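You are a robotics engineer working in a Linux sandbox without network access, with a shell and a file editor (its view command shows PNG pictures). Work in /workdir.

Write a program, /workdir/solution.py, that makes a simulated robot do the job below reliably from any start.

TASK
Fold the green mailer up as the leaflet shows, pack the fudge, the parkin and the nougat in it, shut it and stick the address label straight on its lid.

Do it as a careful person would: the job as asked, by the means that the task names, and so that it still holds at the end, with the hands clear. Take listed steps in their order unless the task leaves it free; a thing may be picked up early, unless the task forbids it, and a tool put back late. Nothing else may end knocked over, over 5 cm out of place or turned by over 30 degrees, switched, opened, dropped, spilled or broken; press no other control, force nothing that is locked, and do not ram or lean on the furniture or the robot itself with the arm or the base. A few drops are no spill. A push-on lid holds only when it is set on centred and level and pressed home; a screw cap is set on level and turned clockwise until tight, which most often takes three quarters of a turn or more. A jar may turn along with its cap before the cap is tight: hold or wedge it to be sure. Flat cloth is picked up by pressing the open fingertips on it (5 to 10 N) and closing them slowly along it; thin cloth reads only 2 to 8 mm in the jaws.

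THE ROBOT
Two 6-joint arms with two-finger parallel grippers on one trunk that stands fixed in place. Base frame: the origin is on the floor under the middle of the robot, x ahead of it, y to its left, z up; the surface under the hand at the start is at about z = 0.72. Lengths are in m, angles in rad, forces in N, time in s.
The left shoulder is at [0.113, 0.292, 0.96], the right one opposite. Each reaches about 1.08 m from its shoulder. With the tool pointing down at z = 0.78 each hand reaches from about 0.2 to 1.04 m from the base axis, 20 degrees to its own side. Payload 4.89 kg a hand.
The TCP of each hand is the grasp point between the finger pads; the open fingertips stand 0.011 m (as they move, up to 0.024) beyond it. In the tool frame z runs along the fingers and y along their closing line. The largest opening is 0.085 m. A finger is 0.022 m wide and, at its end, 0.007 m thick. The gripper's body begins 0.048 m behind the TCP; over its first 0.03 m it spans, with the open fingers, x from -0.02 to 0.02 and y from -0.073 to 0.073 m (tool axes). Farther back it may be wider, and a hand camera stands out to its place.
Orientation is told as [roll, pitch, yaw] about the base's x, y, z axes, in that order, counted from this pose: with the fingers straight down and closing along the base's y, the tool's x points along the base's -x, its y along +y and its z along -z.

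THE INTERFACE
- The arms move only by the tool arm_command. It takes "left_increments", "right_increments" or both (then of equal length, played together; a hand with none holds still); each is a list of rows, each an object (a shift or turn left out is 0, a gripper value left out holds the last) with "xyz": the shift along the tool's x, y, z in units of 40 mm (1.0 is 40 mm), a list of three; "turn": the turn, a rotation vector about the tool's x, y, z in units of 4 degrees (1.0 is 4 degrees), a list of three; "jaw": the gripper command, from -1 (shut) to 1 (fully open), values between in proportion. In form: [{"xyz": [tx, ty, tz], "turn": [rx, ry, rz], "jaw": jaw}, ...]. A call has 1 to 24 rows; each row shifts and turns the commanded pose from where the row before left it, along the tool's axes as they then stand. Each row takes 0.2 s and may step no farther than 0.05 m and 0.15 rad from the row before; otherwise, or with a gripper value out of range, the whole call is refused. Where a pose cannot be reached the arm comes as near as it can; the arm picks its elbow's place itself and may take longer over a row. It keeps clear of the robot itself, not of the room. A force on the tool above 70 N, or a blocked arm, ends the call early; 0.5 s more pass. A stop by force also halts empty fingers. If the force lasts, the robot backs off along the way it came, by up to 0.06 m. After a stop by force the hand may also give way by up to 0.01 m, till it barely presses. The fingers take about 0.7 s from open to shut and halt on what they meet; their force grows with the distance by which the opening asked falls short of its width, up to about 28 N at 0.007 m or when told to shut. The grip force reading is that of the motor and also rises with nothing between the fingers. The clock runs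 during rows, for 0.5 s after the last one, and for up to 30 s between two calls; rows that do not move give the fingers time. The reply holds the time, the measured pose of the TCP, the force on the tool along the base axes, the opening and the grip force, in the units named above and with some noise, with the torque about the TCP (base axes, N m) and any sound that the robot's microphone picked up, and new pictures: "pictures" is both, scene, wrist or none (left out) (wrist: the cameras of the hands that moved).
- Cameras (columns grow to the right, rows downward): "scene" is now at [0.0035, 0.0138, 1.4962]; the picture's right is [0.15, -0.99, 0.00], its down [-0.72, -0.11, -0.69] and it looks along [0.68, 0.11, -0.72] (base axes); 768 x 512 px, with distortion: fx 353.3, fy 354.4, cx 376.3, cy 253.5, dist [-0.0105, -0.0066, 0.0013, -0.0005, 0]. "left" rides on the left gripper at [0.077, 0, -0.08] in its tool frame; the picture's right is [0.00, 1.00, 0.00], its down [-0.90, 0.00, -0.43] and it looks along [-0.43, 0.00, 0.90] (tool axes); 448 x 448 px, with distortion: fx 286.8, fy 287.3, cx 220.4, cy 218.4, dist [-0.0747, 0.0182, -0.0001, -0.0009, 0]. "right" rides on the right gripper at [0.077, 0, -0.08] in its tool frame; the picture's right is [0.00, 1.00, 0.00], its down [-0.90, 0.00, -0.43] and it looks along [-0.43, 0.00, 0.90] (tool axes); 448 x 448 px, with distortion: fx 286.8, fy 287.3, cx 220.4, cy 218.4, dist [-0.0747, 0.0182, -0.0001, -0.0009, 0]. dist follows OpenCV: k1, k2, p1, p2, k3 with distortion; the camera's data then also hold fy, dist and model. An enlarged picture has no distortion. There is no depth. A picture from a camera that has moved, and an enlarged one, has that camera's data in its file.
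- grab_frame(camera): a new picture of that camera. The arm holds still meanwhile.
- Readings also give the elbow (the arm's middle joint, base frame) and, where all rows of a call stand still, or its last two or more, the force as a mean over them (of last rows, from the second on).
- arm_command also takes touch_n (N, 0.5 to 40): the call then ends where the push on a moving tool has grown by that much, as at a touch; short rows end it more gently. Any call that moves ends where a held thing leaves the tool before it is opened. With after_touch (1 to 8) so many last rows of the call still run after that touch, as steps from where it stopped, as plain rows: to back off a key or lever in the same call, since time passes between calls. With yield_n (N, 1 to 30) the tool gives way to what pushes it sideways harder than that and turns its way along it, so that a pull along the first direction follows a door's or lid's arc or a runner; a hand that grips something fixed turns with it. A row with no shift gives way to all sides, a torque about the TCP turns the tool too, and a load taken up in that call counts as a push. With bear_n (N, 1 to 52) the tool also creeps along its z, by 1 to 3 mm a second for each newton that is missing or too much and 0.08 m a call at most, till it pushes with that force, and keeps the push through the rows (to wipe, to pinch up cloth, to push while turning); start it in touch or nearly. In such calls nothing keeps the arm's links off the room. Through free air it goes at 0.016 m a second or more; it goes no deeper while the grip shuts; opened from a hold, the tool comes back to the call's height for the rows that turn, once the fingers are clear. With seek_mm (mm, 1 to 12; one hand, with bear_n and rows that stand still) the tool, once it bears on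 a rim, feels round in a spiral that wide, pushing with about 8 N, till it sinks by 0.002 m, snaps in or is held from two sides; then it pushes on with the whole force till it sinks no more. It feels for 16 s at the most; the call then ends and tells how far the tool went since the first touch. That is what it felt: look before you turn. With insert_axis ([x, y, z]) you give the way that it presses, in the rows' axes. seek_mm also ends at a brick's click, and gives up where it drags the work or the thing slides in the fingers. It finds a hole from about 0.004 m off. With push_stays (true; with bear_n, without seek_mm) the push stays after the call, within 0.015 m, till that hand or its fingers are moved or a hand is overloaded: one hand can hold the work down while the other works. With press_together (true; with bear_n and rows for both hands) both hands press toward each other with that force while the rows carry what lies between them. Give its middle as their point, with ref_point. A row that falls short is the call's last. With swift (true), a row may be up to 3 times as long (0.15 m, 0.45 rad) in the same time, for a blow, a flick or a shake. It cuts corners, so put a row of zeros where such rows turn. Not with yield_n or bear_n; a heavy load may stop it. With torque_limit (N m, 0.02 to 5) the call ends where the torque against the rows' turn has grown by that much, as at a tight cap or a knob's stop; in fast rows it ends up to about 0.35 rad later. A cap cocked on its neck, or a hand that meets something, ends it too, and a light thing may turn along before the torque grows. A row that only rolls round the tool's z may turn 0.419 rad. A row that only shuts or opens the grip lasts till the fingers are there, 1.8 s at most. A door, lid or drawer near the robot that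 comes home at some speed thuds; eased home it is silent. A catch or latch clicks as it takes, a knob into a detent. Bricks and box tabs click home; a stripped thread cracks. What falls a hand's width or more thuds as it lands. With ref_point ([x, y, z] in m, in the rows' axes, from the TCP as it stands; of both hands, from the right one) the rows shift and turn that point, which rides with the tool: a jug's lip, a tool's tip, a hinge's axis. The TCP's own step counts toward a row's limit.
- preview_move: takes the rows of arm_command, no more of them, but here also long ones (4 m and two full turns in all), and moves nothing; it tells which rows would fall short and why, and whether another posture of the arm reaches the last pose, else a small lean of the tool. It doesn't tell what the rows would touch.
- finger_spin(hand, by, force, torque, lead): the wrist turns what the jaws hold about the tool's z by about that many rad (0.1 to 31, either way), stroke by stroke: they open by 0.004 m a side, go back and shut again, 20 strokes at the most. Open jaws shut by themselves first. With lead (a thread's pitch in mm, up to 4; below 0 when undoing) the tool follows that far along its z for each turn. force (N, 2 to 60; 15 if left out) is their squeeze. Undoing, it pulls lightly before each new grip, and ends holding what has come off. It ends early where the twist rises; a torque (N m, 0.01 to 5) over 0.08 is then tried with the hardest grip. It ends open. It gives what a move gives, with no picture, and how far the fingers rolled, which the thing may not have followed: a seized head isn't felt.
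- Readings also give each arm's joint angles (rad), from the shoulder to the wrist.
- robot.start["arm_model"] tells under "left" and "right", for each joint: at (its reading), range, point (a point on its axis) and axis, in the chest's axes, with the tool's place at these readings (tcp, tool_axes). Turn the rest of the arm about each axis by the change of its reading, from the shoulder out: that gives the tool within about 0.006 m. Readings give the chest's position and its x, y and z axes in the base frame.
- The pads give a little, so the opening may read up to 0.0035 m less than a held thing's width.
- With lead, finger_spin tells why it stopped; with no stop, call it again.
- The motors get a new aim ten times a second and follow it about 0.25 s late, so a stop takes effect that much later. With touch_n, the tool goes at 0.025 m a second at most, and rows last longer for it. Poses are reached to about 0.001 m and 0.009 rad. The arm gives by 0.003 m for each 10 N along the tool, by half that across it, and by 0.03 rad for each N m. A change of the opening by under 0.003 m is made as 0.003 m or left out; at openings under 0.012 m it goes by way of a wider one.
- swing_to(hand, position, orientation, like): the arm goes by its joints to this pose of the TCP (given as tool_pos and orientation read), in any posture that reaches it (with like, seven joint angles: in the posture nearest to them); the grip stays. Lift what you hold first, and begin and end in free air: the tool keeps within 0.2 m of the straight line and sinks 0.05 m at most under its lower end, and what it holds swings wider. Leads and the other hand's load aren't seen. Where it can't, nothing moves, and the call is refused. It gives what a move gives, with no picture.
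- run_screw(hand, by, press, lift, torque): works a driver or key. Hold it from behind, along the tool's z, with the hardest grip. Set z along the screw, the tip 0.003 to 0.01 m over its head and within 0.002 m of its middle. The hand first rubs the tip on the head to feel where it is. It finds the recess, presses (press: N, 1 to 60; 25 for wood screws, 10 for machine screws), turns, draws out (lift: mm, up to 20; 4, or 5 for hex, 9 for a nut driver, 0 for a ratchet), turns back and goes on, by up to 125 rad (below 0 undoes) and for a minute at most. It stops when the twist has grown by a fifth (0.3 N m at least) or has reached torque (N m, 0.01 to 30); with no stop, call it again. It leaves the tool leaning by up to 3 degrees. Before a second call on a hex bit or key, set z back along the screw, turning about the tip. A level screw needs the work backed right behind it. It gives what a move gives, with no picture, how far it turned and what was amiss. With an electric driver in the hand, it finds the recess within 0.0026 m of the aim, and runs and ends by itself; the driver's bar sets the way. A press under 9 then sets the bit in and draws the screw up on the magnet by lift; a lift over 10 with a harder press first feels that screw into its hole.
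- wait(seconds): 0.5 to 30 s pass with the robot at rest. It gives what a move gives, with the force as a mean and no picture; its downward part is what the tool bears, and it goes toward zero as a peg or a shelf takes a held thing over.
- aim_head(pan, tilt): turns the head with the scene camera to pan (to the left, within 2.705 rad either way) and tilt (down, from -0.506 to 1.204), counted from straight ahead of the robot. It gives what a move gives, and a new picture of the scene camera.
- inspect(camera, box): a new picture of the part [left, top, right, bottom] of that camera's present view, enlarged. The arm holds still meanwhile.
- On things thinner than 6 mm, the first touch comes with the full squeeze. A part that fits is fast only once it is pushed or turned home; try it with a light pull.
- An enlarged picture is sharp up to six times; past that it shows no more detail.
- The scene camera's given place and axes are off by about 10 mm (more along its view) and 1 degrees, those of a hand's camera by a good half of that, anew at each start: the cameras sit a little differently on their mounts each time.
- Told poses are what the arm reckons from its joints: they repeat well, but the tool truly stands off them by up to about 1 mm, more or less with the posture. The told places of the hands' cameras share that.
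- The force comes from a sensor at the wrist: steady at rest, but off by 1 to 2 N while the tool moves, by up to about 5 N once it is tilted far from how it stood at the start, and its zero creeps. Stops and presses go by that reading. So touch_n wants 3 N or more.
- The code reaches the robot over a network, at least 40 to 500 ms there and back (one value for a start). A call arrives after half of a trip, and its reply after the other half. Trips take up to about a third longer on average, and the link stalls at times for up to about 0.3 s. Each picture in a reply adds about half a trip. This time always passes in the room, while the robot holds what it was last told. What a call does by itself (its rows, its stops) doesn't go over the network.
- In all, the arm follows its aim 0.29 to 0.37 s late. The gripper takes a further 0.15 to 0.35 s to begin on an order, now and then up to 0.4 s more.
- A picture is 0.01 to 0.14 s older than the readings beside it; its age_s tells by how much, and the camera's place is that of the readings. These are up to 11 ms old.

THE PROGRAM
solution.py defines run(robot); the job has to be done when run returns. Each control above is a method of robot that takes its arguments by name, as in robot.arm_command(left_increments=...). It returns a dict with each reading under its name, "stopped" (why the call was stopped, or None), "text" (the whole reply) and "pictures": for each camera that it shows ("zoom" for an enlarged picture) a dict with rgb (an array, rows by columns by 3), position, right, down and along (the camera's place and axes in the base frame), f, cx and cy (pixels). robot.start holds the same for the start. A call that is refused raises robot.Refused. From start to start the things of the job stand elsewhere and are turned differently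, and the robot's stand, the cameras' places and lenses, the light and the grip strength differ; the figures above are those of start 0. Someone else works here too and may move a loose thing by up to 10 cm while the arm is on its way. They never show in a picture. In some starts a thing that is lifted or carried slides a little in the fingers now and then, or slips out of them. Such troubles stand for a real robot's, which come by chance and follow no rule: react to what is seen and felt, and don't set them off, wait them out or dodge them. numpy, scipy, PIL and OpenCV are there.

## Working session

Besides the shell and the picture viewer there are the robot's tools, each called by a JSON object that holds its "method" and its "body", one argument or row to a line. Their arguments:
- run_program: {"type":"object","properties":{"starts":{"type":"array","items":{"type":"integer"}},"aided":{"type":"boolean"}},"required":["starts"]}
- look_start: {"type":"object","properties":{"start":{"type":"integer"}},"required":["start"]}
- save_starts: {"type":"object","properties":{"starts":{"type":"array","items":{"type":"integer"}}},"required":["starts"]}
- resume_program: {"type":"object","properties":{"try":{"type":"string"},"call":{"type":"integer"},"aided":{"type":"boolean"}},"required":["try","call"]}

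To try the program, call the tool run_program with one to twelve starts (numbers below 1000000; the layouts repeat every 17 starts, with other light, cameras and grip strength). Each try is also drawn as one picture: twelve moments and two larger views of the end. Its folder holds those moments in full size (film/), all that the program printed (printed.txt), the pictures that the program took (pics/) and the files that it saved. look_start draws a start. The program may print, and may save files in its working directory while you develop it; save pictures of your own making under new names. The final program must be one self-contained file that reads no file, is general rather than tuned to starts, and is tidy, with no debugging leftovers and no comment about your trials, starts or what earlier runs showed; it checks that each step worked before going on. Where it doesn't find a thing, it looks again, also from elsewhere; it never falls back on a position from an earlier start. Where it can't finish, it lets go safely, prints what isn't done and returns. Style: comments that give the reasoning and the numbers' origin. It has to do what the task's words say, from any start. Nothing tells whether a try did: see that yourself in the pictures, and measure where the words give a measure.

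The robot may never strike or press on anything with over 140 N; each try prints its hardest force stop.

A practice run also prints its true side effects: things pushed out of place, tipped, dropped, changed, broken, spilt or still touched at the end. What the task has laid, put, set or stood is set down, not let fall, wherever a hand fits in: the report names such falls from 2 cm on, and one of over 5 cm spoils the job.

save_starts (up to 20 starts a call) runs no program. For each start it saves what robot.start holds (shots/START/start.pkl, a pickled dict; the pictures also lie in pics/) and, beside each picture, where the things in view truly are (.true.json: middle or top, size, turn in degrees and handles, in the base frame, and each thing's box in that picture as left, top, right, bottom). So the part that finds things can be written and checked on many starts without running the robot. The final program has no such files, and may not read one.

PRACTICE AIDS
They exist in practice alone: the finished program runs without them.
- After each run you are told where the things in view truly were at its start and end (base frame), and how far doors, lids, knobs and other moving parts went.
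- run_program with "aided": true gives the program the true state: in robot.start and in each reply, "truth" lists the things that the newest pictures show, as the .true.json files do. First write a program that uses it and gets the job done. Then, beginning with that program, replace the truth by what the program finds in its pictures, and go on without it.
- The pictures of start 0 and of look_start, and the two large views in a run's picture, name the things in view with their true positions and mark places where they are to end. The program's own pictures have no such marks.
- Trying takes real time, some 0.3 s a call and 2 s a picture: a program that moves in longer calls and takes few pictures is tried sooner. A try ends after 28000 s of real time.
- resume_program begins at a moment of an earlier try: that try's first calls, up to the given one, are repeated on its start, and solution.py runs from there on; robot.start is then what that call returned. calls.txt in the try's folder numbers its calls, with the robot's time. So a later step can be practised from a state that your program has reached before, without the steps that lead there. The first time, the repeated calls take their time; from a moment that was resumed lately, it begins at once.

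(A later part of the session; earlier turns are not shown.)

{"method": "run_program", "body": {
  "starts": [17,19,20,21,22,23,27,28,29,30,31,33],
  "aided": true
}}

```text
start 17: the program ran to its end; ended at 791 s after 355 calls; force stops 0; side effects: none; picture: runs/052_start17/film.png
truly, at the start (base frame, m): green mailer middle [0.65, 0.095, 0.721], turned -128.0 degrees; fudge middle [0.744, 0.534, 0.728], turned 142.0 degrees; green mailer inside top [0.653, 0.093, 0.723], turned -128.0 degrees; parkin middle [0.876, 0.477, 0.728], turned 165.0 degrees; nougat middle [0.885, 0.56, 0.728], turned 175.0 degrees; address label middle [0.806, -0.307, 0.795], turned -115.0 degrees; green mailer left front ear middle [0.65, 0.258, 0.721], turned to -0.0 degrees (shut 90.0, open 0.0); green mailer right wall top middle [0.54, -0.047, 0.721], turned to 0.0 degrees (shut 90.0, open 0.0); green mailer right inner wall middle [0.516, -0.078, 0.721], turned to 0.0 degrees (shut 90.0, open 0.0); green mailer right outer wall middle [0.564, -0.016, 0.721], turned to 0.0 degrees (shut 90.0, open 0.0); green mailer right back ear middle [0.65, -0.067, 0.721], turned to 0.0 degrees (shut 90.0, open 0.0); green mailer right front ear middle [0.493, 0.054, 0.721], turned to -0.0 degrees (shut 90.0, open 0.0); green mailer front wall middle [0.571, 0.157, 0.721], turned to 0.0 degrees (shut 90.0, open 0.0); green mailer right lid wing middle [0.735, -0.122, 0.721], turned to 0.0 degrees (shut 90.0, open 0.0); green mailer back wall middle [0.73, 0.034, 0.721], turned to -0.0 degrees (shut 90.0, open 0.0); green mailer left outer wall middle [0.736, 0.206, 0.721], turned to 0.0 degrees (shut 90.0, open 0.0)
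truly, at the end (base frame, m): green mailer middle [0.481, 0.004, 0.721], turned -90.0 degrees; fudge middle [0.483, 0.005, 0.731], turned 179.0 degrees; parkin middle [0.483, 0.005, 0.747], turned 179.0 degrees; nougat middle [0.484, 0.007, 0.763], turned 179.0 degrees; address label middle [0.806, -0.307, 0.795], turned -115.0 degrees
truly, parts that move: green mailer left front ear turns from 90 (shut) to 0 (open) degrees: -0 at the start, -10.8 to 145.1 on the way, 89.6 at the end; green mailer right wall top turns from 90 (shut) to 0 (open) degrees: 0 at the start, 0 to 94.4 on the way, 83.9 at the end; green mailer right inner wall turns from 90 (shut) to 0 (open) degrees: 0 at the start, 0 to 109.1 on the way, 95.5 at the end; green mailer right outer wall turns from 90 (shut) to 0 (open) degrees: 0 at the start, 0 to 90.3 on the way, 89.7 at the end; green mailer right back ear turns from 90 (shut) to 0 (open) degrees: 0 at the start, -0.8 to 146 on the way, 89.6 at the end; green mailer right front ear turns from 90 (shut) to 0 (open) degrees: -0 at the start, -10.8 to 149 on the way, 89.6 at the end; green mailer front wall turns from 90 (shut) to 0 (open) degrees: 0 at the start, 0 to 140.2 on the way, 89.5 at the end; green mailer right lid wing turns from 90 (shut) to 0 (open) degrees: 0 at the start, 0 to 161.5 on the way, 95.9 at the end
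FAILED Failed('the mailer is not to be seen')

start 19: the program ran to its end; ended at 467 s after 193 calls; force stops 0; side effects: none; picture: runs/052_start19/film.png
truly, at the start (base frame, m): green mailer middle [0.684, 0.034, 0.721], turned 61.0 degrees; fudge middle [0.587, 0.421, 0.728], turned -67.0 degrees; green mailer inside top [0.68, 0.036, 0.723], turned 61.0 degrees; parkin middle [0.748, 0.395, 0.728], turned 92.0 degrees; nougat middle [0.901, 0.27, 0.728], turned 143.0 degrees; address label middle [0.837, -0.301, 0.795], turned -115.0 degrees; green mailer left wall top middle [0.598, -0.124, 0.721], turned to 0.0 degrees (shut 90.0, open 0.0); green mailer left inner wall middle [0.579, -0.159, 0.721], turned to 0.0 degrees (shut 90.0, open 0.0); green mailer left outer wall middle [0.617, -0.089, 0.721], turned to 0.0 degrees (shut 90.0, open 0.0); green mailer left back ear middle [0.535, -0.032, 0.721], turned to 0.0 degrees (shut 90.0, open 0.0); green mailer left front ear middle [0.709, -0.127, 0.721], turned to -0.0 degrees (shut 90.0, open 0.0); green mailer left lid wing middle [0.451, 0.025, 0.721], turned to 0.0 degrees (shut 90.0, open 0.0); green mailer back wall middle [0.596, 0.082, 0.721], turned to -0.0 degrees (shut 90.0, open 0.0); green mailer right lid wing middle [0.566, 0.234, 0.721], turned to 0.0 degrees (shut 90.0, open 0.0); green mailer front wall middle [0.772, -0.014, 0.721], turned to 0.0 degrees (shut 90.0, open 0.0); green mailer lid middle [0.509, 0.129, 0.721], turned to -0.0 degrees (shut 90.0, open 0.0)
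truly, at the end (base frame, m): green mailer middle [0.483, 0.006, 0.721], turned -91.0 degrees; fudge middle [0.587, 0.421, 0.728], turned -67.0 degrees; green mailer inside top [0.487, 0.006, 0.723], turned -91.0 degrees; parkin middle [0.748, 0.395, 0.728], turned 92.0 degrees; nougat middle [0.901, 0.27, 0.728], turned 143.0 degrees; address label middle [0.837, -0.301, 0.795], turned -115.0 degrees; green mailer left inner wall middle [0.485, 0.226, 0.722], turned to -0.0 degrees (shut 90.0, open 0.0)
truly, parts that move: green mailer left wall top turns from 90 (shut) to 0 (open) degrees: 0 at the start, 0 to 0.8 on the way, 0.7 at the end; green mailer left inner wall turns from 90 (shut) to 0 (open) degrees: 0 at the start, 0 to 0 on the way, -0 at the end; green mailer left outer wall turns from 90 (shut) to 0 (open) degrees: 0 at the start, -0.1 to 0.4 on the way, 0 at the end; green mailer left back ear turns from 90 (shut) to 0 (open) degrees: 0 at the start, -10 to 146.1 on the way, 85.8 at the end; green mailer left front ear turns from 90 (shut) to 0 (open) degrees: -0 at the start, -12.4 to 142.9 on the way, 83.5 at the end; green mailer left lid wing turns from 90 (shut) to 0 (open) degrees: 0 at the start, 0 to 0.2 on the way, 0.2 at the end; green mailer back wall turns from 90 (shut) to 0 (open) degrees: -0 at the start, -0 to 140.8 on the way, 87.5 at the end; green mailer right lid wing turns from 90 (shut) to 0 (open) degrees: 0 at the start, 0 to 0 on the way, 0 at the end
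FAILED Failed('the mailer is not to be seen')

start 20: the program ran to its end; ended at 879 s after 442 calls; force stops 0; side effects: none; picture: runs/052_start20/film.png
truly, at the start (base frame, m): green mailer middle [0.637, 0.134, 0.721], turned 127.0 degrees; fudge middle [0.734, 0.418, 0.728], turned -176.0 degrees; green mailer inside top [0.634, 0.132, 0.723], turned 127.0 degrees; parkin middle [0.857, 0.217, 0.728], turned -87.0 degrees; nougat middle [0.798, 0.533, 0.728], turned -154.0 degrees; address label middle [0.625, -0.342, 0.795], turned -127.0 degrees; green mailer right inner wall middle [0.504, 0.309, 0.721], turned to 0.0 degrees (shut 90.0, open 0.0); green mailer right wall top middle [0.528, 0.277, 0.721], turned to 0.0 degrees (shut 90.0, open 0.0); green mailer right outer wall middle [0.552, 0.246, 0.721], turned to 0.0 degrees (shut 90.0, open 0.0); green mailer right front ear middle [0.638, 0.297, 0.721], turned to -0.0 degrees (shut 90.0, open 0.0); green mailer left lid wing middle [0.551, -0.082, 0.721], turned to 0.0 degrees (shut 90.0, open 0.0); green mailer left back ear middle [0.636, -0.028, 0.721], turned to 0.0 degrees (shut 90.0, open 0.0); green mailer right back ear middle [0.48, 0.177, 0.721], turned to 0.0 degrees (shut 90.0, open 0.0); label feeder middle [0.655, -0.364, 0.757], turned -127.0 degrees; green mailer left wall top middle [0.746, -0.009, 0.721], turned to 0.0 degrees (shut 90.0, open 0.0); green mailer left inner wall middle [0.77, -0.04, 0.721], turned to 0.0 degrees (shut 90.0, open 0.0)
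truly, at the end (base frame, m): green mailer middle [0.484, 0.056, 0.721], turned -98.0 degrees; address label middle [0.484, 0.042, 0.794], turned -99.0 degrees; label feeder middle [0.652, -0.363, 0.757], turned -127.0 degrees
truly, parts that move: green mailer right inner wall turns from 90 (shut) to 0 (open) degrees: 0 at the start, 0 to 109.4 on the way, 95.2 at the end; green mailer right wall top turns from 90 (shut) to 0 (open) degrees: 0 at the start, 0 to 94.8 on the way, 84.2 at the end; green mailer right outer wall turns from 90 (shut) to 0 (open) degrees: 0 at the start, 0 to 90.3 on the way, 89.7 at the end; green mailer right front ear turns from 90 (shut) to 0 (open) degrees: -0 at the start, -11.2 to 146.3 on the way, 89.6 at the end; green mailer left lid wing turns from 90 (shut) to 0 (open) degrees: 0 at the start, 0 to 161.6 on the way, 95.8 at the end; green mailer left back ear turns from 90 (shut) to 0 (open) degrees: 0 at the start, -9.5 to 143.9 on the way, 89.6 at the end; green mailer right back ear turns from 90 (shut) to 0 (open) degrees: 0 at the start, -0.8 to 147.6 on the way, 89.6 at the end; green mailer left wall top turns from 90 (shut) to 0 (open) degrees: 0 at the start, 0 to 99.8 on the way, 81.9 at the end

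start 21: the program ran to its end; ended at 815 s after 399 calls; force stops 0; side effects: none; picture: runs/052_start21/film.png
truly, at the start (base frame, m): green mailer middle [0.669, -0.073, 0.721], turned -178.0 degrees; fudge middle [0.725, 0.219, 0.728], turned -57.0 degrees; green mailer inside top [0.67, -0.077, 0.723], turned -178.0 degrees; parkin middle [0.956, 0.102, 0.728], turned 69.0 degrees; nougat middle [0.851, 0.148, 0.728], turned -84.0 degrees; address label middle [0.717, -0.502, 0.795], turned -61.0 degrees; green mailer tuck flap middle [0.68, -0.368, 0.721], turned to -0.0 degrees (shut 90.0, open 0.0); green mailer lid middle [0.677, -0.273, 0.721], turned to -0.0 degrees (shut 90.0, open 0.0); label feeder middle [0.75, -0.484, 0.757], turned -61.0 degrees; green mailer right lid wing middle [0.557, -0.278, 0.721], turned to 0.0 degrees (shut 90.0, open 0.0); green mailer left lid wing middle [0.796, -0.269, 0.721], turned to 0.0 degrees (shut 90.0, open 0.0); green mailer back wall middle [0.673, -0.174, 0.721], turned to -0.0 degrees (shut 90.0, open 0.0); green mailer right back ear middle [0.544, -0.177, 0.721], turned to 0.0 degrees (shut 90.0, open 0.0); green mailer left back ear middle [0.802, -0.168, 0.721], turned to 0.0 degrees (shut 90.0, open 0.0); green mailer front wall middle [0.666, 0.027, 0.721], turned to 0.0 degrees (shut 90.0, open 0.0); green mailer right front ear middle [0.537, 0.021, 0.721], turned to -0.0 degrees (shut 90.0, open 0.0)
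truly, at the end (base frame, m): green mailer middle [0.486, 0.004, 0.721], turned -91.0 degrees; fudge middle [0.49, 0.003, 0.731], turned -1.0 degrees; parkin middle [0.49, 0.004, 0.747], turned -1.0 degrees; nougat middle [0.489, 0.005, 0.763], turned -1.0 degrees; address label middle [0.717, -0.502, 0.795], turned -61.0 degrees
truly, parts that move: green mailer tuck flap turns from 90 (shut) to 0 (open) degrees: -0 at the start, -0 to 82.8 on the way, 47.1 at the end; green mailer lid turns from 90 (shut) to 0 (open) degrees: -0 at the start, -2.5 to 11.9 on the way, -0.2 at the end; green mailer right lid wing turns from 90 (shut) to 0 (open) degrees: 0 at the start, 0 to 163.3 on the way, 96.3 at the end; green mailer left lid wing turns from 90 (shut) to 0 (open) degrees: 0 at the start, 0 to 163.3 on the way, 97.3 at the end; green mailer back wall turns from 90 (shut) to 0 (open) degrees: -0 at the start, -0 to 140.4 on the way, 89.5 at the end; green mailer right back ear turns from 90 (shut) to 0 (open) degrees: 0 at the start, -0.8 to 148.2 on the way, 89.6 at the end; green mailer left back ear turns from 90 (shut) to 0 (open) degrees: 0 at the start, -9.2 to 144.2 on the way, 89.6 at the end; green mailer front wall turns from 90 (shut) to 0 (open) degrees: 0 at the start, 0 to 140.7 on the way, 89.5 at the end
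FAILED Failed('the mailer is not to be seen')

start 22: the program ran to its end; ended at 598 s after 305 calls; force stops 0; side effects: none; picture: runs/052_start22/film.png
truly, at the start (base frame, m): green mailer middle [0.822, -0.105, 0.721], turned 100.0 degrees; fudge middle [0.54, 0.13, 0.728], turned 91.0 degrees; green mailer inside top [0.818, -0.106, 0.723], turned 100.0 degrees; parkin middle [0.801, 0.267, 0.728], turned 141.0 degrees; nougat middle [0.652, 0.203, 0.728], turned -138.0 degrees; address label middle [0.763, -0.472, 0.795], turned -52.0 degrees; green mailer left lid wing middle [0.645, -0.256, 0.721], turned to 0.0 degrees (shut 90.0, open 0.0); green mailer right inner wall middle [0.786, 0.111, 0.721], turned to 0.0 degrees (shut 90.0, open 0.0); green mailer left back ear middle [0.746, -0.249, 0.721], turned to 0.0 degrees (shut 90.0, open 0.0); label feeder middle [0.793, -0.45, 0.757], turned -52.0 degrees; green mailer right wall top middle [0.792, 0.072, 0.721], turned to 0.0 degrees (shut 90.0, open 0.0); green mailer lid middle [0.626, -0.138, 0.721], turned to -0.0 degrees (shut 90.0, open 0.0); green mailer right back ear middle [0.703, 0.005, 0.721], turned to 0.0 degrees (shut 90.0, open 0.0); green mailer back wall middle [0.723, -0.122, 0.721], turned to -0.0 degrees (shut 90.0, open 0.0); green mailer right lid wing middle [0.605, -0.021, 0.721], turned to 0.0 degrees (shut 90.0, open 0.0); green mailer tuck flap middle [0.532, -0.154, 0.721], turned to -0.0 degrees (shut 90.0, open 0.0)
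truly, at the end (base frame, m): green mailer middle [0.482, 0.005, 0.721], turned -90.0 degrees; fudge middle [0.621, 0.33, 0.728], turned 104.0 degrees; green mailer inside top [0.486, 0.005, 0.723], turned -90.0 degrees; parkin middle [0.801, 0.267, 0.728], turned 141.0 degrees; nougat middle [0.739, 0.409, 0.728], turned -138.0 degrees; address label middle [0.763, -0.472, 0.795], turned -52.0 degrees; green mailer left inner wall middle [0.481, 0.224, 0.722], turned to -0.0 degrees (shut 90.0, open 0.0)
truly, parts that move: green mailer left lid wing turns from 90 (shut) to 0 (open) degrees: 0 at the start, 0 to 0.1 on the way, 0.1 at the end; green mailer right inner wall turns from 90 (shut) to 0 (open) degrees: 0 at the start, 0 to 110.2 on the way, 97.6 at the end; green mailer left back ear turns from 90 (shut) to 0 (open) degrees: 0 at the start, -8.9 to 144.7 on the way, 84 at the end; green mailer right wall top turns from 90 (shut) to 0 (open) degrees: 0 at the start, 0 to 91.7 on the way, 81.8 at the end; green mailer lid turns from 90 (shut) to 0 (open) degrees: -0 at the start, -0 to 11.9 on the way, 0.3 at the end; green mailer right back ear turns from 90 (shut) to 0 (open) degrees: 0 at the start, -0.8 to 148.8 on the way, 89.6 at the end; green mailer back wall turns from 90 (shut) to 0 (open) degrees: -0 at the start, -0 to 140.3 on the way, 87.5 at the end; green mailer right lid wing turns from 90 (shut) to 0 (open) degrees: 0 at the start, 0 to 0.1 on the way, 0.1 at the end
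FAILED Failed('the mailer is not to be seen')

start 23: the program ran to its end; ended at 1063 s after 434 calls; force stops 0; side effects: none; picture: runs/052_start23/film.png
truly, at the start (base frame, m): green mailer middle [0.613, 0.027, 0.721], turned 59.0 degrees; fudge middle [0.707, 0.342, 0.728], turned 169.0 degrees; green mailer inside top [0.609, 0.029, 0.723], turned 59.0 degrees; parkin middle [0.7, 0.5, 0.728], turned -179.0 degrees; nougat middle [0.849, 0.387, 0.728], turned 131.0 degrees; address label middle [0.631, -0.26, 0.795], turned -119.0 degrees; green mailer left front ear middle [0.632, -0.134, 0.721], turned to -0.0 degrees (shut 90.0, open 0.0); green mailer front wall middle [0.699, -0.024, 0.721], turned to 0.0 degrees (shut 90.0, open 0.0); green mailer left outer wall middle [0.541, -0.093, 0.721], turned to 0.0 degrees (shut 90.0, open 0.0); green mailer left wall top middle [0.52, -0.127, 0.721], turned to 0.0 degrees (shut 90.0, open 0.0); label feeder middle [0.664, -0.277, 0.757], turned -119.0 degrees; green mailer left inner wall middle [0.5, -0.161, 0.721], turned to 0.0 degrees (shut 90.0, open 0.0); green mailer left back ear middle [0.461, -0.033, 0.721], turned to 0.0 degrees (shut 90.0, open 0.0); green mailer back wall middle [0.526, 0.079, 0.721], turned to -0.0 degrees (shut 90.0, open 0.0); green mailer right lid wing middle [0.502, 0.232, 0.721], turned to 0.0 degrees (shut 90.0, open 0.0); green mailer right front ear middle [0.764, 0.087, 0.721], turned to -0.0 degrees (shut 90.0, open 0.0)
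truly, at the end (base frame, m): green mailer middle [0.487, 0.086, 0.721], turned -103.0 degrees; address label middle [0.487, 0.066, 0.794], turned -103.0 degrees; green mailer left wall top middle [0.51, 0.183, 0.795], turned to 81.8 degrees (shut 90.0, open 0.0); green mailer left front ear middle [0.475, 0.191, 0.757], turned to 89.6 degrees (shut 90.0, open 0.0)
truly, parts that move: green mailer left front ear turns from 90 (shut) to 0 (open) degrees: -0 at the start, -10.5 to 143 on the way, 89.6 at the end; green mailer front wall turns from 90 (shut) to 0 (open) degrees: 0 at the start, 0 to 140.1 on the way, 89.4 at the end; green mailer left outer wall turns from 90 (shut) to 0 (open) degrees: 0 at the start, -0.1 to 90.3 on the way, 89.7 at the end; green mailer left wall top turns from 90 (shut) to 0 (open) degrees: 0 at the start, 0 to 99.7 on the way, 81.8 at the end; green mailer left inner wall turns from 90 (shut) to 0 (open) degrees: 0 at the start, 0 to 108.2 on the way, 97.6 at the end; green mailer left back ear turns from 90 (shut) to 0 (open) degrees: 0 at the start, -9 to 145.6 on the way, 89.6 at the end; green mailer back wall turns from 90 (shut) to 0 (open) degrees: -0 at the start, -0 to 140.4 on the way, 90.6 at the end; green mailer right lid wing turns from 90 (shut) to 0 (open) degrees: 0 at the start, 0 to 164.8 on the way, 98.3 at the end

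start 27: the program ran to its end; ended at 1094 s after 501 calls; force stops 0; side effects: none; picture: runs/052_start27/film.png
truly, at the start (base frame, m): green mailer middle [0.725, -0.116, 0.721], turned -1.0 degrees; fudge middle [0.934, 0.023, 0.728], turned 6.0 degrees; green mailer inside top [0.725, -0.112, 0.723], turned -1.0 degrees; parkin middle [0.958, 0.163, 0.728], turned -121.0 degrees; nougat middle [0.903, 0.399, 0.728], turned -135.0 degrees; address label middle [0.729, -0.435, 0.795], turned -129.0 degrees; green mailer left lid wing middle [0.61, 0.087, 0.721], turned to 0.0 degrees (shut 90.0, open 0.0); label feeder middle [0.758, -0.458, 0.757], turned -129.0 degrees; green mailer left back ear middle [0.599, -0.014, 0.721], turned to 0.0 degrees (shut 90.0, open 0.0); green mailer front wall middle [0.722, -0.216, 0.721], turned to 0.0 degrees (shut 90.0, open 0.0); green mailer tuck flap middle [0.732, 0.179, 0.721], turned to -0.0 degrees (shut 90.0, open 0.0); green mailer lid middle [0.73, 0.084, 0.721], turned to -0.0 degrees (shut 90.0, open 0.0); green mailer left front ear middle [0.594, -0.212, 0.721], turned to -0.0 degrees (shut 90.0, open 0.0); green mailer right front ear middle [0.851, -0.218, 0.721], turned to -0.0 degrees (shut 90.0, open 0.0); green mailer back wall middle [0.727, -0.015, 0.721], turned to -0.0 degrees (shut 90.0, open 0.0); green mailer left wall top middle [0.545, -0.111, 0.721], turned to 0.0 degrees (shut 90.0, open 0.0)
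truly, at the end (base frame, m): green mailer middle [0.5, 0.007, 0.721], turned -87.0 degrees; address label middle [0.729, -0.435, 0.795], turned -129.0 degrees
truly, parts that move: green mailer left lid wing turns from 90 (shut) to 0 (open) degrees: 0 at the start, -0.5 to 163.2 on the way, 96.8 at the end; green mailer left back ear turns from 90 (shut) to 0 (open) degrees: 0 at the start, -7.8 to 143.8 on the way, 89.6 at the end; green mailer front wall turns from 90 (shut) to 0 (open) degrees: 0 at the start, 0 to 140.7 on the way, 90.8 at the end; green mailer tuck flap turns from 90 (shut) to 0 (open) degrees: -0 at the start, -0 to 101.8 on the way, 46.7 at the end; green mailer lid turns from 90 (shut) to 0 (open) degrees: -0 at the start, -0 to 87.4 on the way, 55.9 at the end; green mailer left front ear turns from 90 (shut) to 0 (open) degrees: -0 at the start, -11.8 to 144.2 on the way, 89.6 at the end; green mailer right front ear turns from 90 (shut) to 0 (open) degrees: -0 at the start, -11.8 to 148.3 on the way, 89.6 at the end; green mailer back wall turns from 90 (shut) to 0 (open) degrees: -0 at the start, -0 to 139.7 on the way, 91 at the end
FAILED Failed('the mailer is not to be seen')

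start 28: the program ran to its end; ended at 541 s after 245 calls; force stops 1, the hardest at 70 N; side effects: none; picture: runs/052_start28/film.png
truly, at the start (base frame, m): green mailer middle [0.473, 0.053, 0.721], turned -151.0 degrees; fudge middle [0.538, 0.366, 0.728], turned 111.0 degrees; green mailer inside top [0.475, 0.049, 0.723], turned -151.0 degrees; parkin middle [0.814, 0.197, 0.728], turned 99.0 degrees; nougat middle [0.702, 0.399, 0.728], turned 104.0 degrees; address label middle [0.745, -0.392, 0.795], turned -62.0 degrees; green mailer lid middle [0.57, -0.121, 0.721], turned to -0.0 degrees (shut 90.0, open 0.0); green mailer tuck flap middle [0.617, -0.204, 0.721], turned to -0.0 degrees (shut 90.0, open 0.0); green mailer left lid wing middle [0.674, -0.063, 0.721], turned to 0.0 degrees (shut 90.0, open 0.0); green mailer back wall middle [0.522, -0.035, 0.721], turned to -0.0 degrees (shut 90.0, open 0.0); green mailer right lid wing middle [0.466, -0.18, 0.721], turned to 0.0 degrees (shut 90.0, open 0.0); green mailer left back ear middle [0.633, 0.029, 0.721], turned to 0.0 degrees (shut 90.0, open 0.0); green mailer right back ear middle [0.409, -0.097, 0.721], turned to 0.0 degrees (shut 90.0, open 0.0); green mailer left outer wall middle [0.595, 0.121, 0.721], turned to 0.0 degrees (shut 90.0, open 0.0); green mailer right outer wall middle [0.35, -0.016, 0.721], turned to 0.0 degrees (shut 90.0, open 0.0); green mailer left wall top middle [0.63, 0.141, 0.721], turned to 0.0 degrees (shut 90.0, open 0.0)
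truly, at the end (base frame, m): green mailer middle [0.485, -0.019, 0.721], turned -90.0 degrees; fudge middle [0.538, 0.366, 0.728], turned 111.0 degrees; green mailer inside top [0.489, -0.019, 0.723], turned -90.0 degrees; parkin middle [0.599, 0.511, 0.728], turned -81.0 degrees; nougat middle [0.702, 0.399, 0.728], turned 104.0 degrees; address label middle [0.745, -0.392, 0.795], turned -62.0 degrees
truly, parts that move: green mailer lid turns from 90 (shut) to 0 (open) degrees: -0 at the start, -0 to 11.8 on the way, 0.3 at the end; green mailer tuck flap turns from 90 (shut) to 0 (open) degrees: -0 at the start, -0 to 4.6 on the way, 1.1 at the end; green mailer left lid wing turns from 90 (shut) to 0 (open) degrees: 0 at the start, 0 to 0 on the way, 0 at the end; green mailer back wall turns from 90 (shut) to 0 (open) degrees: -0 at the start, -0 to 140.5 on the way, 88 at the end; green mailer right lid wing turns from 90 (shut) to 0 (open) degrees: 0 at the start, 0 to 0 on the way, 0 at the end; green mailer left back ear turns from 90 (shut) to 0 (open) degrees: 0 at the start, -9.3 to 145.1 on the way, 85.8 at the end; green mailer right back ear turns from 90 (shut) to 0 (open) degrees: 0 at the start, -0.8 to 147.4 on the way, 89.6 at the end; green mailer left outer wall turns from 90 (shut) to 0 (open) degrees: 0 at the start, -0.1 to 90.3 on the way, 51.2 at the end
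FAILED Failed('the mailer is not to be seen')

start 29: the program ran to its end; ended at 888 s after 450 calls; force stops 0; side effects: none; picture: runs/052_start29/film.png
truly, at the start (base frame, m): green mailer middle [0.62, -0.034, 0.721], turned 139.0 degrees; fudge middle [0.616, 0.228, 0.728], turned 98.0 degrees; green mailer inside top [0.618, -0.037, 0.723], turned 139.0 degrees; parkin middle [0.744, 0.27, 0.728], turned -150.0 degrees; nougat middle [0.824, 0.43, 0.728], turned 26.0 degrees; address label middle [0.697, -0.416, 0.795], turned -61.0 degrees; green mailer left lid wing middle [0.581, -0.264, 0.721], turned to 0.0 degrees (shut 90.0, open 0.0); green mailer left back ear middle [0.653, -0.194, 0.721], turned to 0.0 degrees (shut 90.0, open 0.0); green mailer lid middle [0.49, -0.186, 0.721], turned to -0.0 degrees (shut 90.0, open 0.0); green mailer back wall middle [0.555, -0.111, 0.721], turned to -0.0 degrees (shut 90.0, open 0.0); green mailer tuck flap middle [0.428, -0.258, 0.721], turned to -0.0 degrees (shut 90.0, open 0.0); label feeder middle [0.729, -0.398, 0.757], turned -61.0 degrees; green mailer left outer wall middle [0.726, -0.126, 0.721], turned to 0.0 degrees (shut 90.0, open 0.0); green mailer left wall top middle [0.757, -0.152, 0.721], turned to 0.0 degrees (shut 90.0, open 0.0); green mailer right front ear middle [0.587, 0.125, 0.721], turned to -0.0 degrees (shut 90.0, open 0.0); green mailer left inner wall middle [0.786, -0.177, 0.721], turned to 0.0 degrees (shut 90.0, open 0.0)
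truly, at the end (base frame, m): green mailer middle [0.483, 0.009, 0.721], turned -90.0 degrees; address label middle [0.684, -0.428, 0.796], turned -61.0 degrees; label feeder middle [0.717, -0.409, 0.757], turned -61.0 degrees
truly, parts that move: green mailer left lid wing turns from 90 (shut) to 0 (open) degrees: 0 at the start, 0 to 160.1 on the way, 95 at the end; green mailer left back ear turns from 90 (shut) to 0 (open) degrees: 0 at the start, -9.1 to 141.4 on the way, 89.6 at the end; green mailer lid turns from 90 (shut) to 0 (open) degrees: -0 at the start, -2.3 to 89.9 on the way, 89.9 at the end; green mailer back wall turns from 90 (shut) to 0 (open) degrees: -0 at the start, -0 to 140.4 on the way, 91 at the end; green mailer tuck flap turns from 90 (shut) to 0 (open) degrees: -0 at the start, -0 to 106.3 on the way, 89.8 at the end; green mailer left outer wall turns from 90 (shut) to 0 (open) degrees: 0 at the start, -0.1 to 90.3 on the way, 89.7 at the end; green mailer left wall top turns from 90 (shut) to 0 (open) degrees: 0 at the start, 0 to 99.8 on the way, 81.8 at the end; green mailer right front ear turns from 90 (shut) to 0 (open) degrees: -0 at the start, -12.4 to 146.4 on the way, 89.6 at the end
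FAILED Failed('the label does not come off the feeder')

start 30: the program ran to its end; ended at 984 s after 475 calls; force stops 0; side effects: none; picture: runs/052_start30/film.png
truly, at the start (base frame, m): green mailer middle [0.633, 0.07, 0.721], turned -147.0 degrees; fudge middle [0.658, 0.487, 0.728], turned -156.0 degrees; green mailer inside top [0.635, 0.067, 0.723], turned -147.0 degrees; parkin middle [0.715, 0.327, 0.728], turned -128.0 degrees; nougat middle [0.909, 0.397, 0.728], turned -7.0 degrees; address label middle [0.862, -0.232, 0.795], turned -118.0 degrees; green mailer right back ear middle [0.58, -0.084, 0.721], turned to 0.0 degrees (shut 90.0, open 0.0); green mailer right wall top middle [0.483, -0.029, 0.721], turned to 0.0 degrees (shut 90.0, open 0.0); green mailer right outer wall middle [0.516, -0.007, 0.721], turned to 0.0 degrees (shut 90.0, open 0.0); green mailer front wall middle [0.578, 0.154, 0.721], turned to 0.0 degrees (shut 90.0, open 0.0); green mailer right lid wing middle [0.643, -0.162, 0.721], turned to 0.0 degrees (shut 90.0, open 0.0); green mailer right inner wall middle [0.45, -0.05, 0.721], turned to 0.0 degrees (shut 90.0, open 0.0); green mailer left front ear middle [0.686, 0.224, 0.721], turned to -0.0 degrees (shut 90.0, open 0.0); green mailer back wall middle [0.688, -0.014, 0.721], turned to -0.0 degrees (shut 90.0, open 0.0); green mailer lid middle [0.743, -0.096, 0.721], turned to -0.0 degrees (shut 90.0, open 0.0); green mailer right front ear middle [0.471, 0.082, 0.721], turned to -0.0 degrees (shut 90.0, open 0.0)
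truly, at the end (base frame, m): green mailer middle [0.497, 0.008, 0.721], turned -84.0 degrees; address label middle [0.849, -0.229, 0.795], turned -119.0 degrees
truly, parts that move: green mailer right back ear turns from 90 (shut) to 0 (open) degrees: 0 at the start, -0.8 to 148.1 on the way, 89.6 at the end; green mailer right wall top turns from 90 (shut) to 0 (open) degrees: 0 at the start, 0 to 92.2 on the way, 82.8 at the end; green mailer right outer wall turns from 90 (shut) to 0 (open) degrees: 0 at the start, 0 to 90.3 on the way, 89.7 at the end; green mailer front wall turns from 90 (shut) to 0 (open) degrees: 0 at the start, 0 to 140.5 on the way, 89.3 at the end; green mailer right lid wing turns from 90 (shut) to 0 (open) degrees: 0 at the start, 0 to 162.5 on the way, 96.6 at the end; green mailer right inner wall turns from 90 (shut) to 0 (open) degrees: 0 at the start, 0 to 109.3 on the way, 96.6 at the end; green mailer left front ear turns from 90 (shut) to 0 (open) degrees: -0 at the start, -11.3 to 144.9 on the way, 89.6 at the end; green mailer back wall turns from 90 (shut) to 0 (open) degrees: -0 at the start, -0 to 140.4 on the way, 91 at the end
FAILED Failed('the label does not come off the feeder')

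start 31: the program ran to its end; ended at 547 s after 249 calls; force stops 0; side effects: tuck box left inner is still touched; picture: runs/052_start31/film.png
truly, at the start (base frame, m): green mailer middle [0.601, 0.122, 0.721], turned -104.0 degrees; fudge middle [0.533, 0.346, 0.728], turned 25.0 degrees; green mailer inside top [0.605, 0.121, 0.723], turned -104.0 degrees; parkin middle [0.83, 0.3, 0.728], turned -42.0 degrees; nougat middle [0.698, 0.517, 0.728], turned -170.0 degrees; address label middle [0.639, -0.348, 0.795], turned -90.0 degrees; green mailer right wall top middle [0.559, -0.053, 0.721], turned to 0.0 degrees (shut 90.0, open 0.0); green mailer right outer wall middle [0.568, -0.015, 0.721], turned to 0.0 degrees (shut 90.0, open 0.0); green mailer right inner wall middle [0.55, -0.091, 0.721], turned to 0.0 degrees (shut 90.0, open 0.0); green mailer right front ear middle [0.475, 0.02, 0.721], turned to -0.0 degrees (shut 90.0, open 0.0); green mailer right back ear middle [0.667, -0.027, 0.721], turned to 0.0 degrees (shut 90.0, open 0.0); green mailer front wall middle [0.504, 0.145, 0.721], turned to 0.0 degrees (shut 90.0, open 0.0); green mailer back wall middle [0.699, 0.098, 0.721], turned to -0.0 degrees (shut 90.0, open 0.0); green mailer right lid wing middle [0.768, -0.041, 0.721], turned to 0.0 degrees (shut 90.0, open 0.0); green mailer left inner wall middle [0.653, 0.335, 0.721], turned to 0.0 degrees (shut 90.0, open 0.0); green mailer left front ear middle [0.535, 0.27, 0.721], turned to -0.0 degrees (shut 90.0, open 0.0)
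truly, at the end (base frame, m): green mailer middle [0.3, 0.367, 0.843], turned 26.0 degrees; fudge middle [0.466, 0.439, 0.728], turned 25.0 degrees; green mailer inside top [0.302, 0.364, 0.846], turned 26.0 degrees; parkin middle [0.83, 0.3, 0.728], turned -42.0 degrees; nougat middle [0.698, 0.517, 0.728], turned -170.0 degrees; address label middle [0.639, -0.348, 0.795], turned -90.0 degrees; green mailer back wall middle [0.338, 0.308, 0.87], turned to 88.1 degrees (shut 90.0, open 0.0); green mailer right outer wall middle [0.396, 0.382, 0.792], turned to 89.7 degrees (shut 90.0, open 0.0); green mailer left back ear middle [0.236, 0.278, 0.878], turned to 84.3 degrees (shut 90.0, open 0.0); green mailer left outer wall middle [0.189, 0.294, 0.869], turned to 33.7 degrees (shut 90.0, open 0.0); green mailer right lid wing middle [0.461, 0.28, 0.78], turned to 0.3 degrees (shut 90.0, open 0.0); green mailer lid middle [0.358, 0.229, 0.814], turned to -0.9 degrees (shut 90.0, open 0.0); green mailer left wall top middle [0.166, 0.263, 0.864], turned to 37.5 degrees (shut 90.0, open 0.0); green mailer left inner wall middle [0.192, 0.25, 0.84], turned to 61.7 degrees (shut 90.0, open 0.0); green mailer left lid wing middle [0.256, 0.178, 0.848], turned to -0.0 degrees (shut 90.0, open 0.0); label feeder middle [0.676, -0.348, 0.757], turned -90.0 degrees
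truly, parts that move: green mailer right wall top turns from 90 (shut) to 0 (open) degrees: 0 at the start, 0 to 86.1 on the way, 80.7 at the end; green mailer right outer wall turns from 90 (shut) to 0 (open) degrees: 0 at the start, 0 to 90.3 on the way, 89.7 at the end; green mailer right inner wall turns from 90 (shut) to 0 (open) degrees: 0 at the start, 0 to 109.6 on the way, 98.6 at the end; green mailer right front ear turns from 90 (shut) to 0 (open) degrees: -0 at the start, -10.4 to 146 on the way, 89.6 at the end; green mailer right back ear turns from 90 (shut) to 0 (open) degrees: 0 at the start, -0.8 to 149.1 on the way, 89.6 at the end; green mailer front wall turns from 90 (shut) to 0 (open) degrees: 0 at the start, 0 to 140 on the way, 87.4 at the end; green mailer back wall turns from 90 (shut) to 0 (open) degrees: -0 at the start, -0 to 139.8 on the way, 88.1 at the end; green mailer right lid wing turns from 90 (shut) to 0 (open) degrees: 0 at the start, 0 to 0.3 on the way, 0.3 at the end
FAILED Failed('the mailer is not to be seen')

start 33: the program ran to its end; ended at 897 s after 460 calls; force stops 0; side effects: none; picture: runs/052_start33/film.png
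truly, at the start (base frame, m): green mailer middle [0.534, 0.113, 0.721], turned -15.0 degrees; fudge middle [0.486, 0.531, 0.728], turned 149.0 degrees; green mailer inside top [0.535, 0.117, 0.723], turned -15.0 degrees; parkin middle [0.789, 0.434, 0.728], turned -81.0 degrees; nougat middle [0.785, 0.57, 0.728], turned -13.0 degrees; address label middle [0.588, -0.242, 0.795], turned -123.0 degrees; green mailer right front ear middle [0.632, -0.017, 0.721], turned to -0.0 degrees (shut 90.0, open 0.0); green mailer tuck flap middle [0.613, 0.397, 0.721], turned to -0.0 degrees (shut 90.0, open 0.0); label feeder middle [0.619, -0.262, 0.757], turned -123.0 degrees; green mailer left lid wing middle [0.472, 0.338, 0.721], turned to 0.0 degrees (shut 90.0, open 0.0); green mailer right outer wall middle [0.669, 0.076, 0.721], turned to 0.0 degrees (shut 90.0, open 0.0); green mailer right wall top middle [0.707, 0.065, 0.721], turned to 0.0 degrees (shut 90.0, open 0.0); green mailer front wall middle [0.507, 0.017, 0.721], turned to 0.0 degrees (shut 90.0, open 0.0); green mailer right inner wall middle [0.745, 0.055, 0.721], turned to 0.0 degrees (shut 90.0, open 0.0); green mailer lid middle [0.587, 0.305, 0.721], turned to -0.0 degrees (shut 90.0, open 0.0); green mailer left back ear middle [0.436, 0.243, 0.721], turned to 0.0 degrees (shut 90.0, open 0.0)
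truly, at the end (base frame, m): green mailer middle [0.482, 0.123, 0.721], turned -109.0 degrees; address label middle [0.48, 0.109, 0.794], turned -109.0 degrees; green mailer left wall top middle [0.514, 0.218, 0.795], turned to 85.0 degrees (shut 90.0, open 0.0); green mailer left front ear middle [0.48, 0.23, 0.757], turned to 89.6 degrees (shut 90.0, open 0.0); green mailer left outer wall middle [0.515, 0.221, 0.758], turned to 89.6 degrees (shut 90.0, open 0.0); green mailer left inner wall middle [0.513, 0.215, 0.759], turned to 94.4 degrees (shut 90.0, open 0.0); green mailer left lid wing middle [0.511, 0.207, 0.765], turned to 96.7 degrees (shut 90.0, open 0.0); label feeder middle [0.618, -0.261, 0.757], turned -124.0 degrees
truly, parts that move: green mailer right front ear turns from 90 (shut) to 0 (open) degrees: -0 at the start, -13.2 to 145.5 on the way, 89.6 at the end; green mailer tuck flap turns from 90 (shut) to 0 (open) degrees: -0 at the start, -0 to 107.5 on the way, 88.6 at the end; green mailer left lid wing turns from 90 (shut) to 0 (open) degrees: 0 at the start, 0 to 162.8 on the way, 96.7 at the end; green mailer right outer wall turns from 90 (shut) to 0 (open) degrees: 0 at the start, 0 to 90.3 on the way, 89.7 at the end; green mailer right wall top turns from 90 (shut) to 0 (open) degrees: 0 at the start, 0 to 87 on the way, 81.6 at the end; green mailer front wall turns from 90 (shut) to 0 (open) degrees: 0 at the start, 0 to 141.4 on the way, 89.4 at the end; green mailer right inner wall turns from 90 (shut) to 0 (open) degrees: 0 at the start, 0 to 110.1 on the way, 97.8 at the end; green mailer lid turns from 90 (shut) to 0 (open) degrees: -0 at the start, -2.7 to 91.5 on the way, 91.5 at the end
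```

```bash
cd /workdir; ls; wc -l src/*.py; ls runs | tail -20; cat lg.sh; cat mk.sh; nproc; free -g
```

```text
last.sh
lg.sh
mk.sh
mont.py
old
pics
runs
shots
solution.py
src
start0
tmp
   85 src/base.py
  154 src/bench.py
  102 src/dev.py
    1 src/exp.py
  315 src/fold.py
   85 src/lid.py
   12 src/main.py
   66 src/model.py
  352 src/motion.py
  336 src/pack.py
  176 src/things.py
  287 src/vision.py
 1971 total
050_start22
050_start23
051_start17
051_start18
051_start22
051_start23
051_start27
051_start30
052_start17
052_start19
052_start20
052_start21
052_start22
052_start23
052_start27
052_start28
052_start29
052_start30
052_start31
052_start33
# lg.sh RUN_START from to  -> log lines of these calls
python3 - "$@" <<'P'
import sys,re
d,a,b=sys.argv[1],int(sys.argv[2]),int(sys.argv[3]); keep=sys.argv[4] if len(sys.argv)>4 else ''
r,s=d.split('_'); n=0
for l in open(f'/workdir/runs/{r}_start{s}/log.txt'):
    m=re.search(r'\[(\d+)[ \]]',l[:12]) or re.search(r'call (\d+)',l)
    if m: n=int(m.group(1))
    if a<=n<=b and 'travel<park' not in l:
        l=re.sub(r" (\w{1,3})=-?\d+(?=[ \n])",lambda m:m.group(0) if re.fullmatch(keep,m.group(1)) else '',l) if not l.startswith('**') else l
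        print(l.rstrip().replace('. ',' ').replace('.]',']').replace('np.float64','')[:330 if l.startswith('**') else 200])
P
cd /workdir; S="src/motion.py src/model.py src/vision.py src/things.py src/bench.py src/fold.py src/lid.py src/pack.py src/main.py"
if [ "$1" = final ]; then cat $S > solution.py; else cat $S src/dev.py src/exp.py > solution.py; fi; python3 -c "import solution"
2
               total        used        free      shared  buff/cache   available
Mem:               3           0           2           0           0           3
Swap:              0           0           0
```

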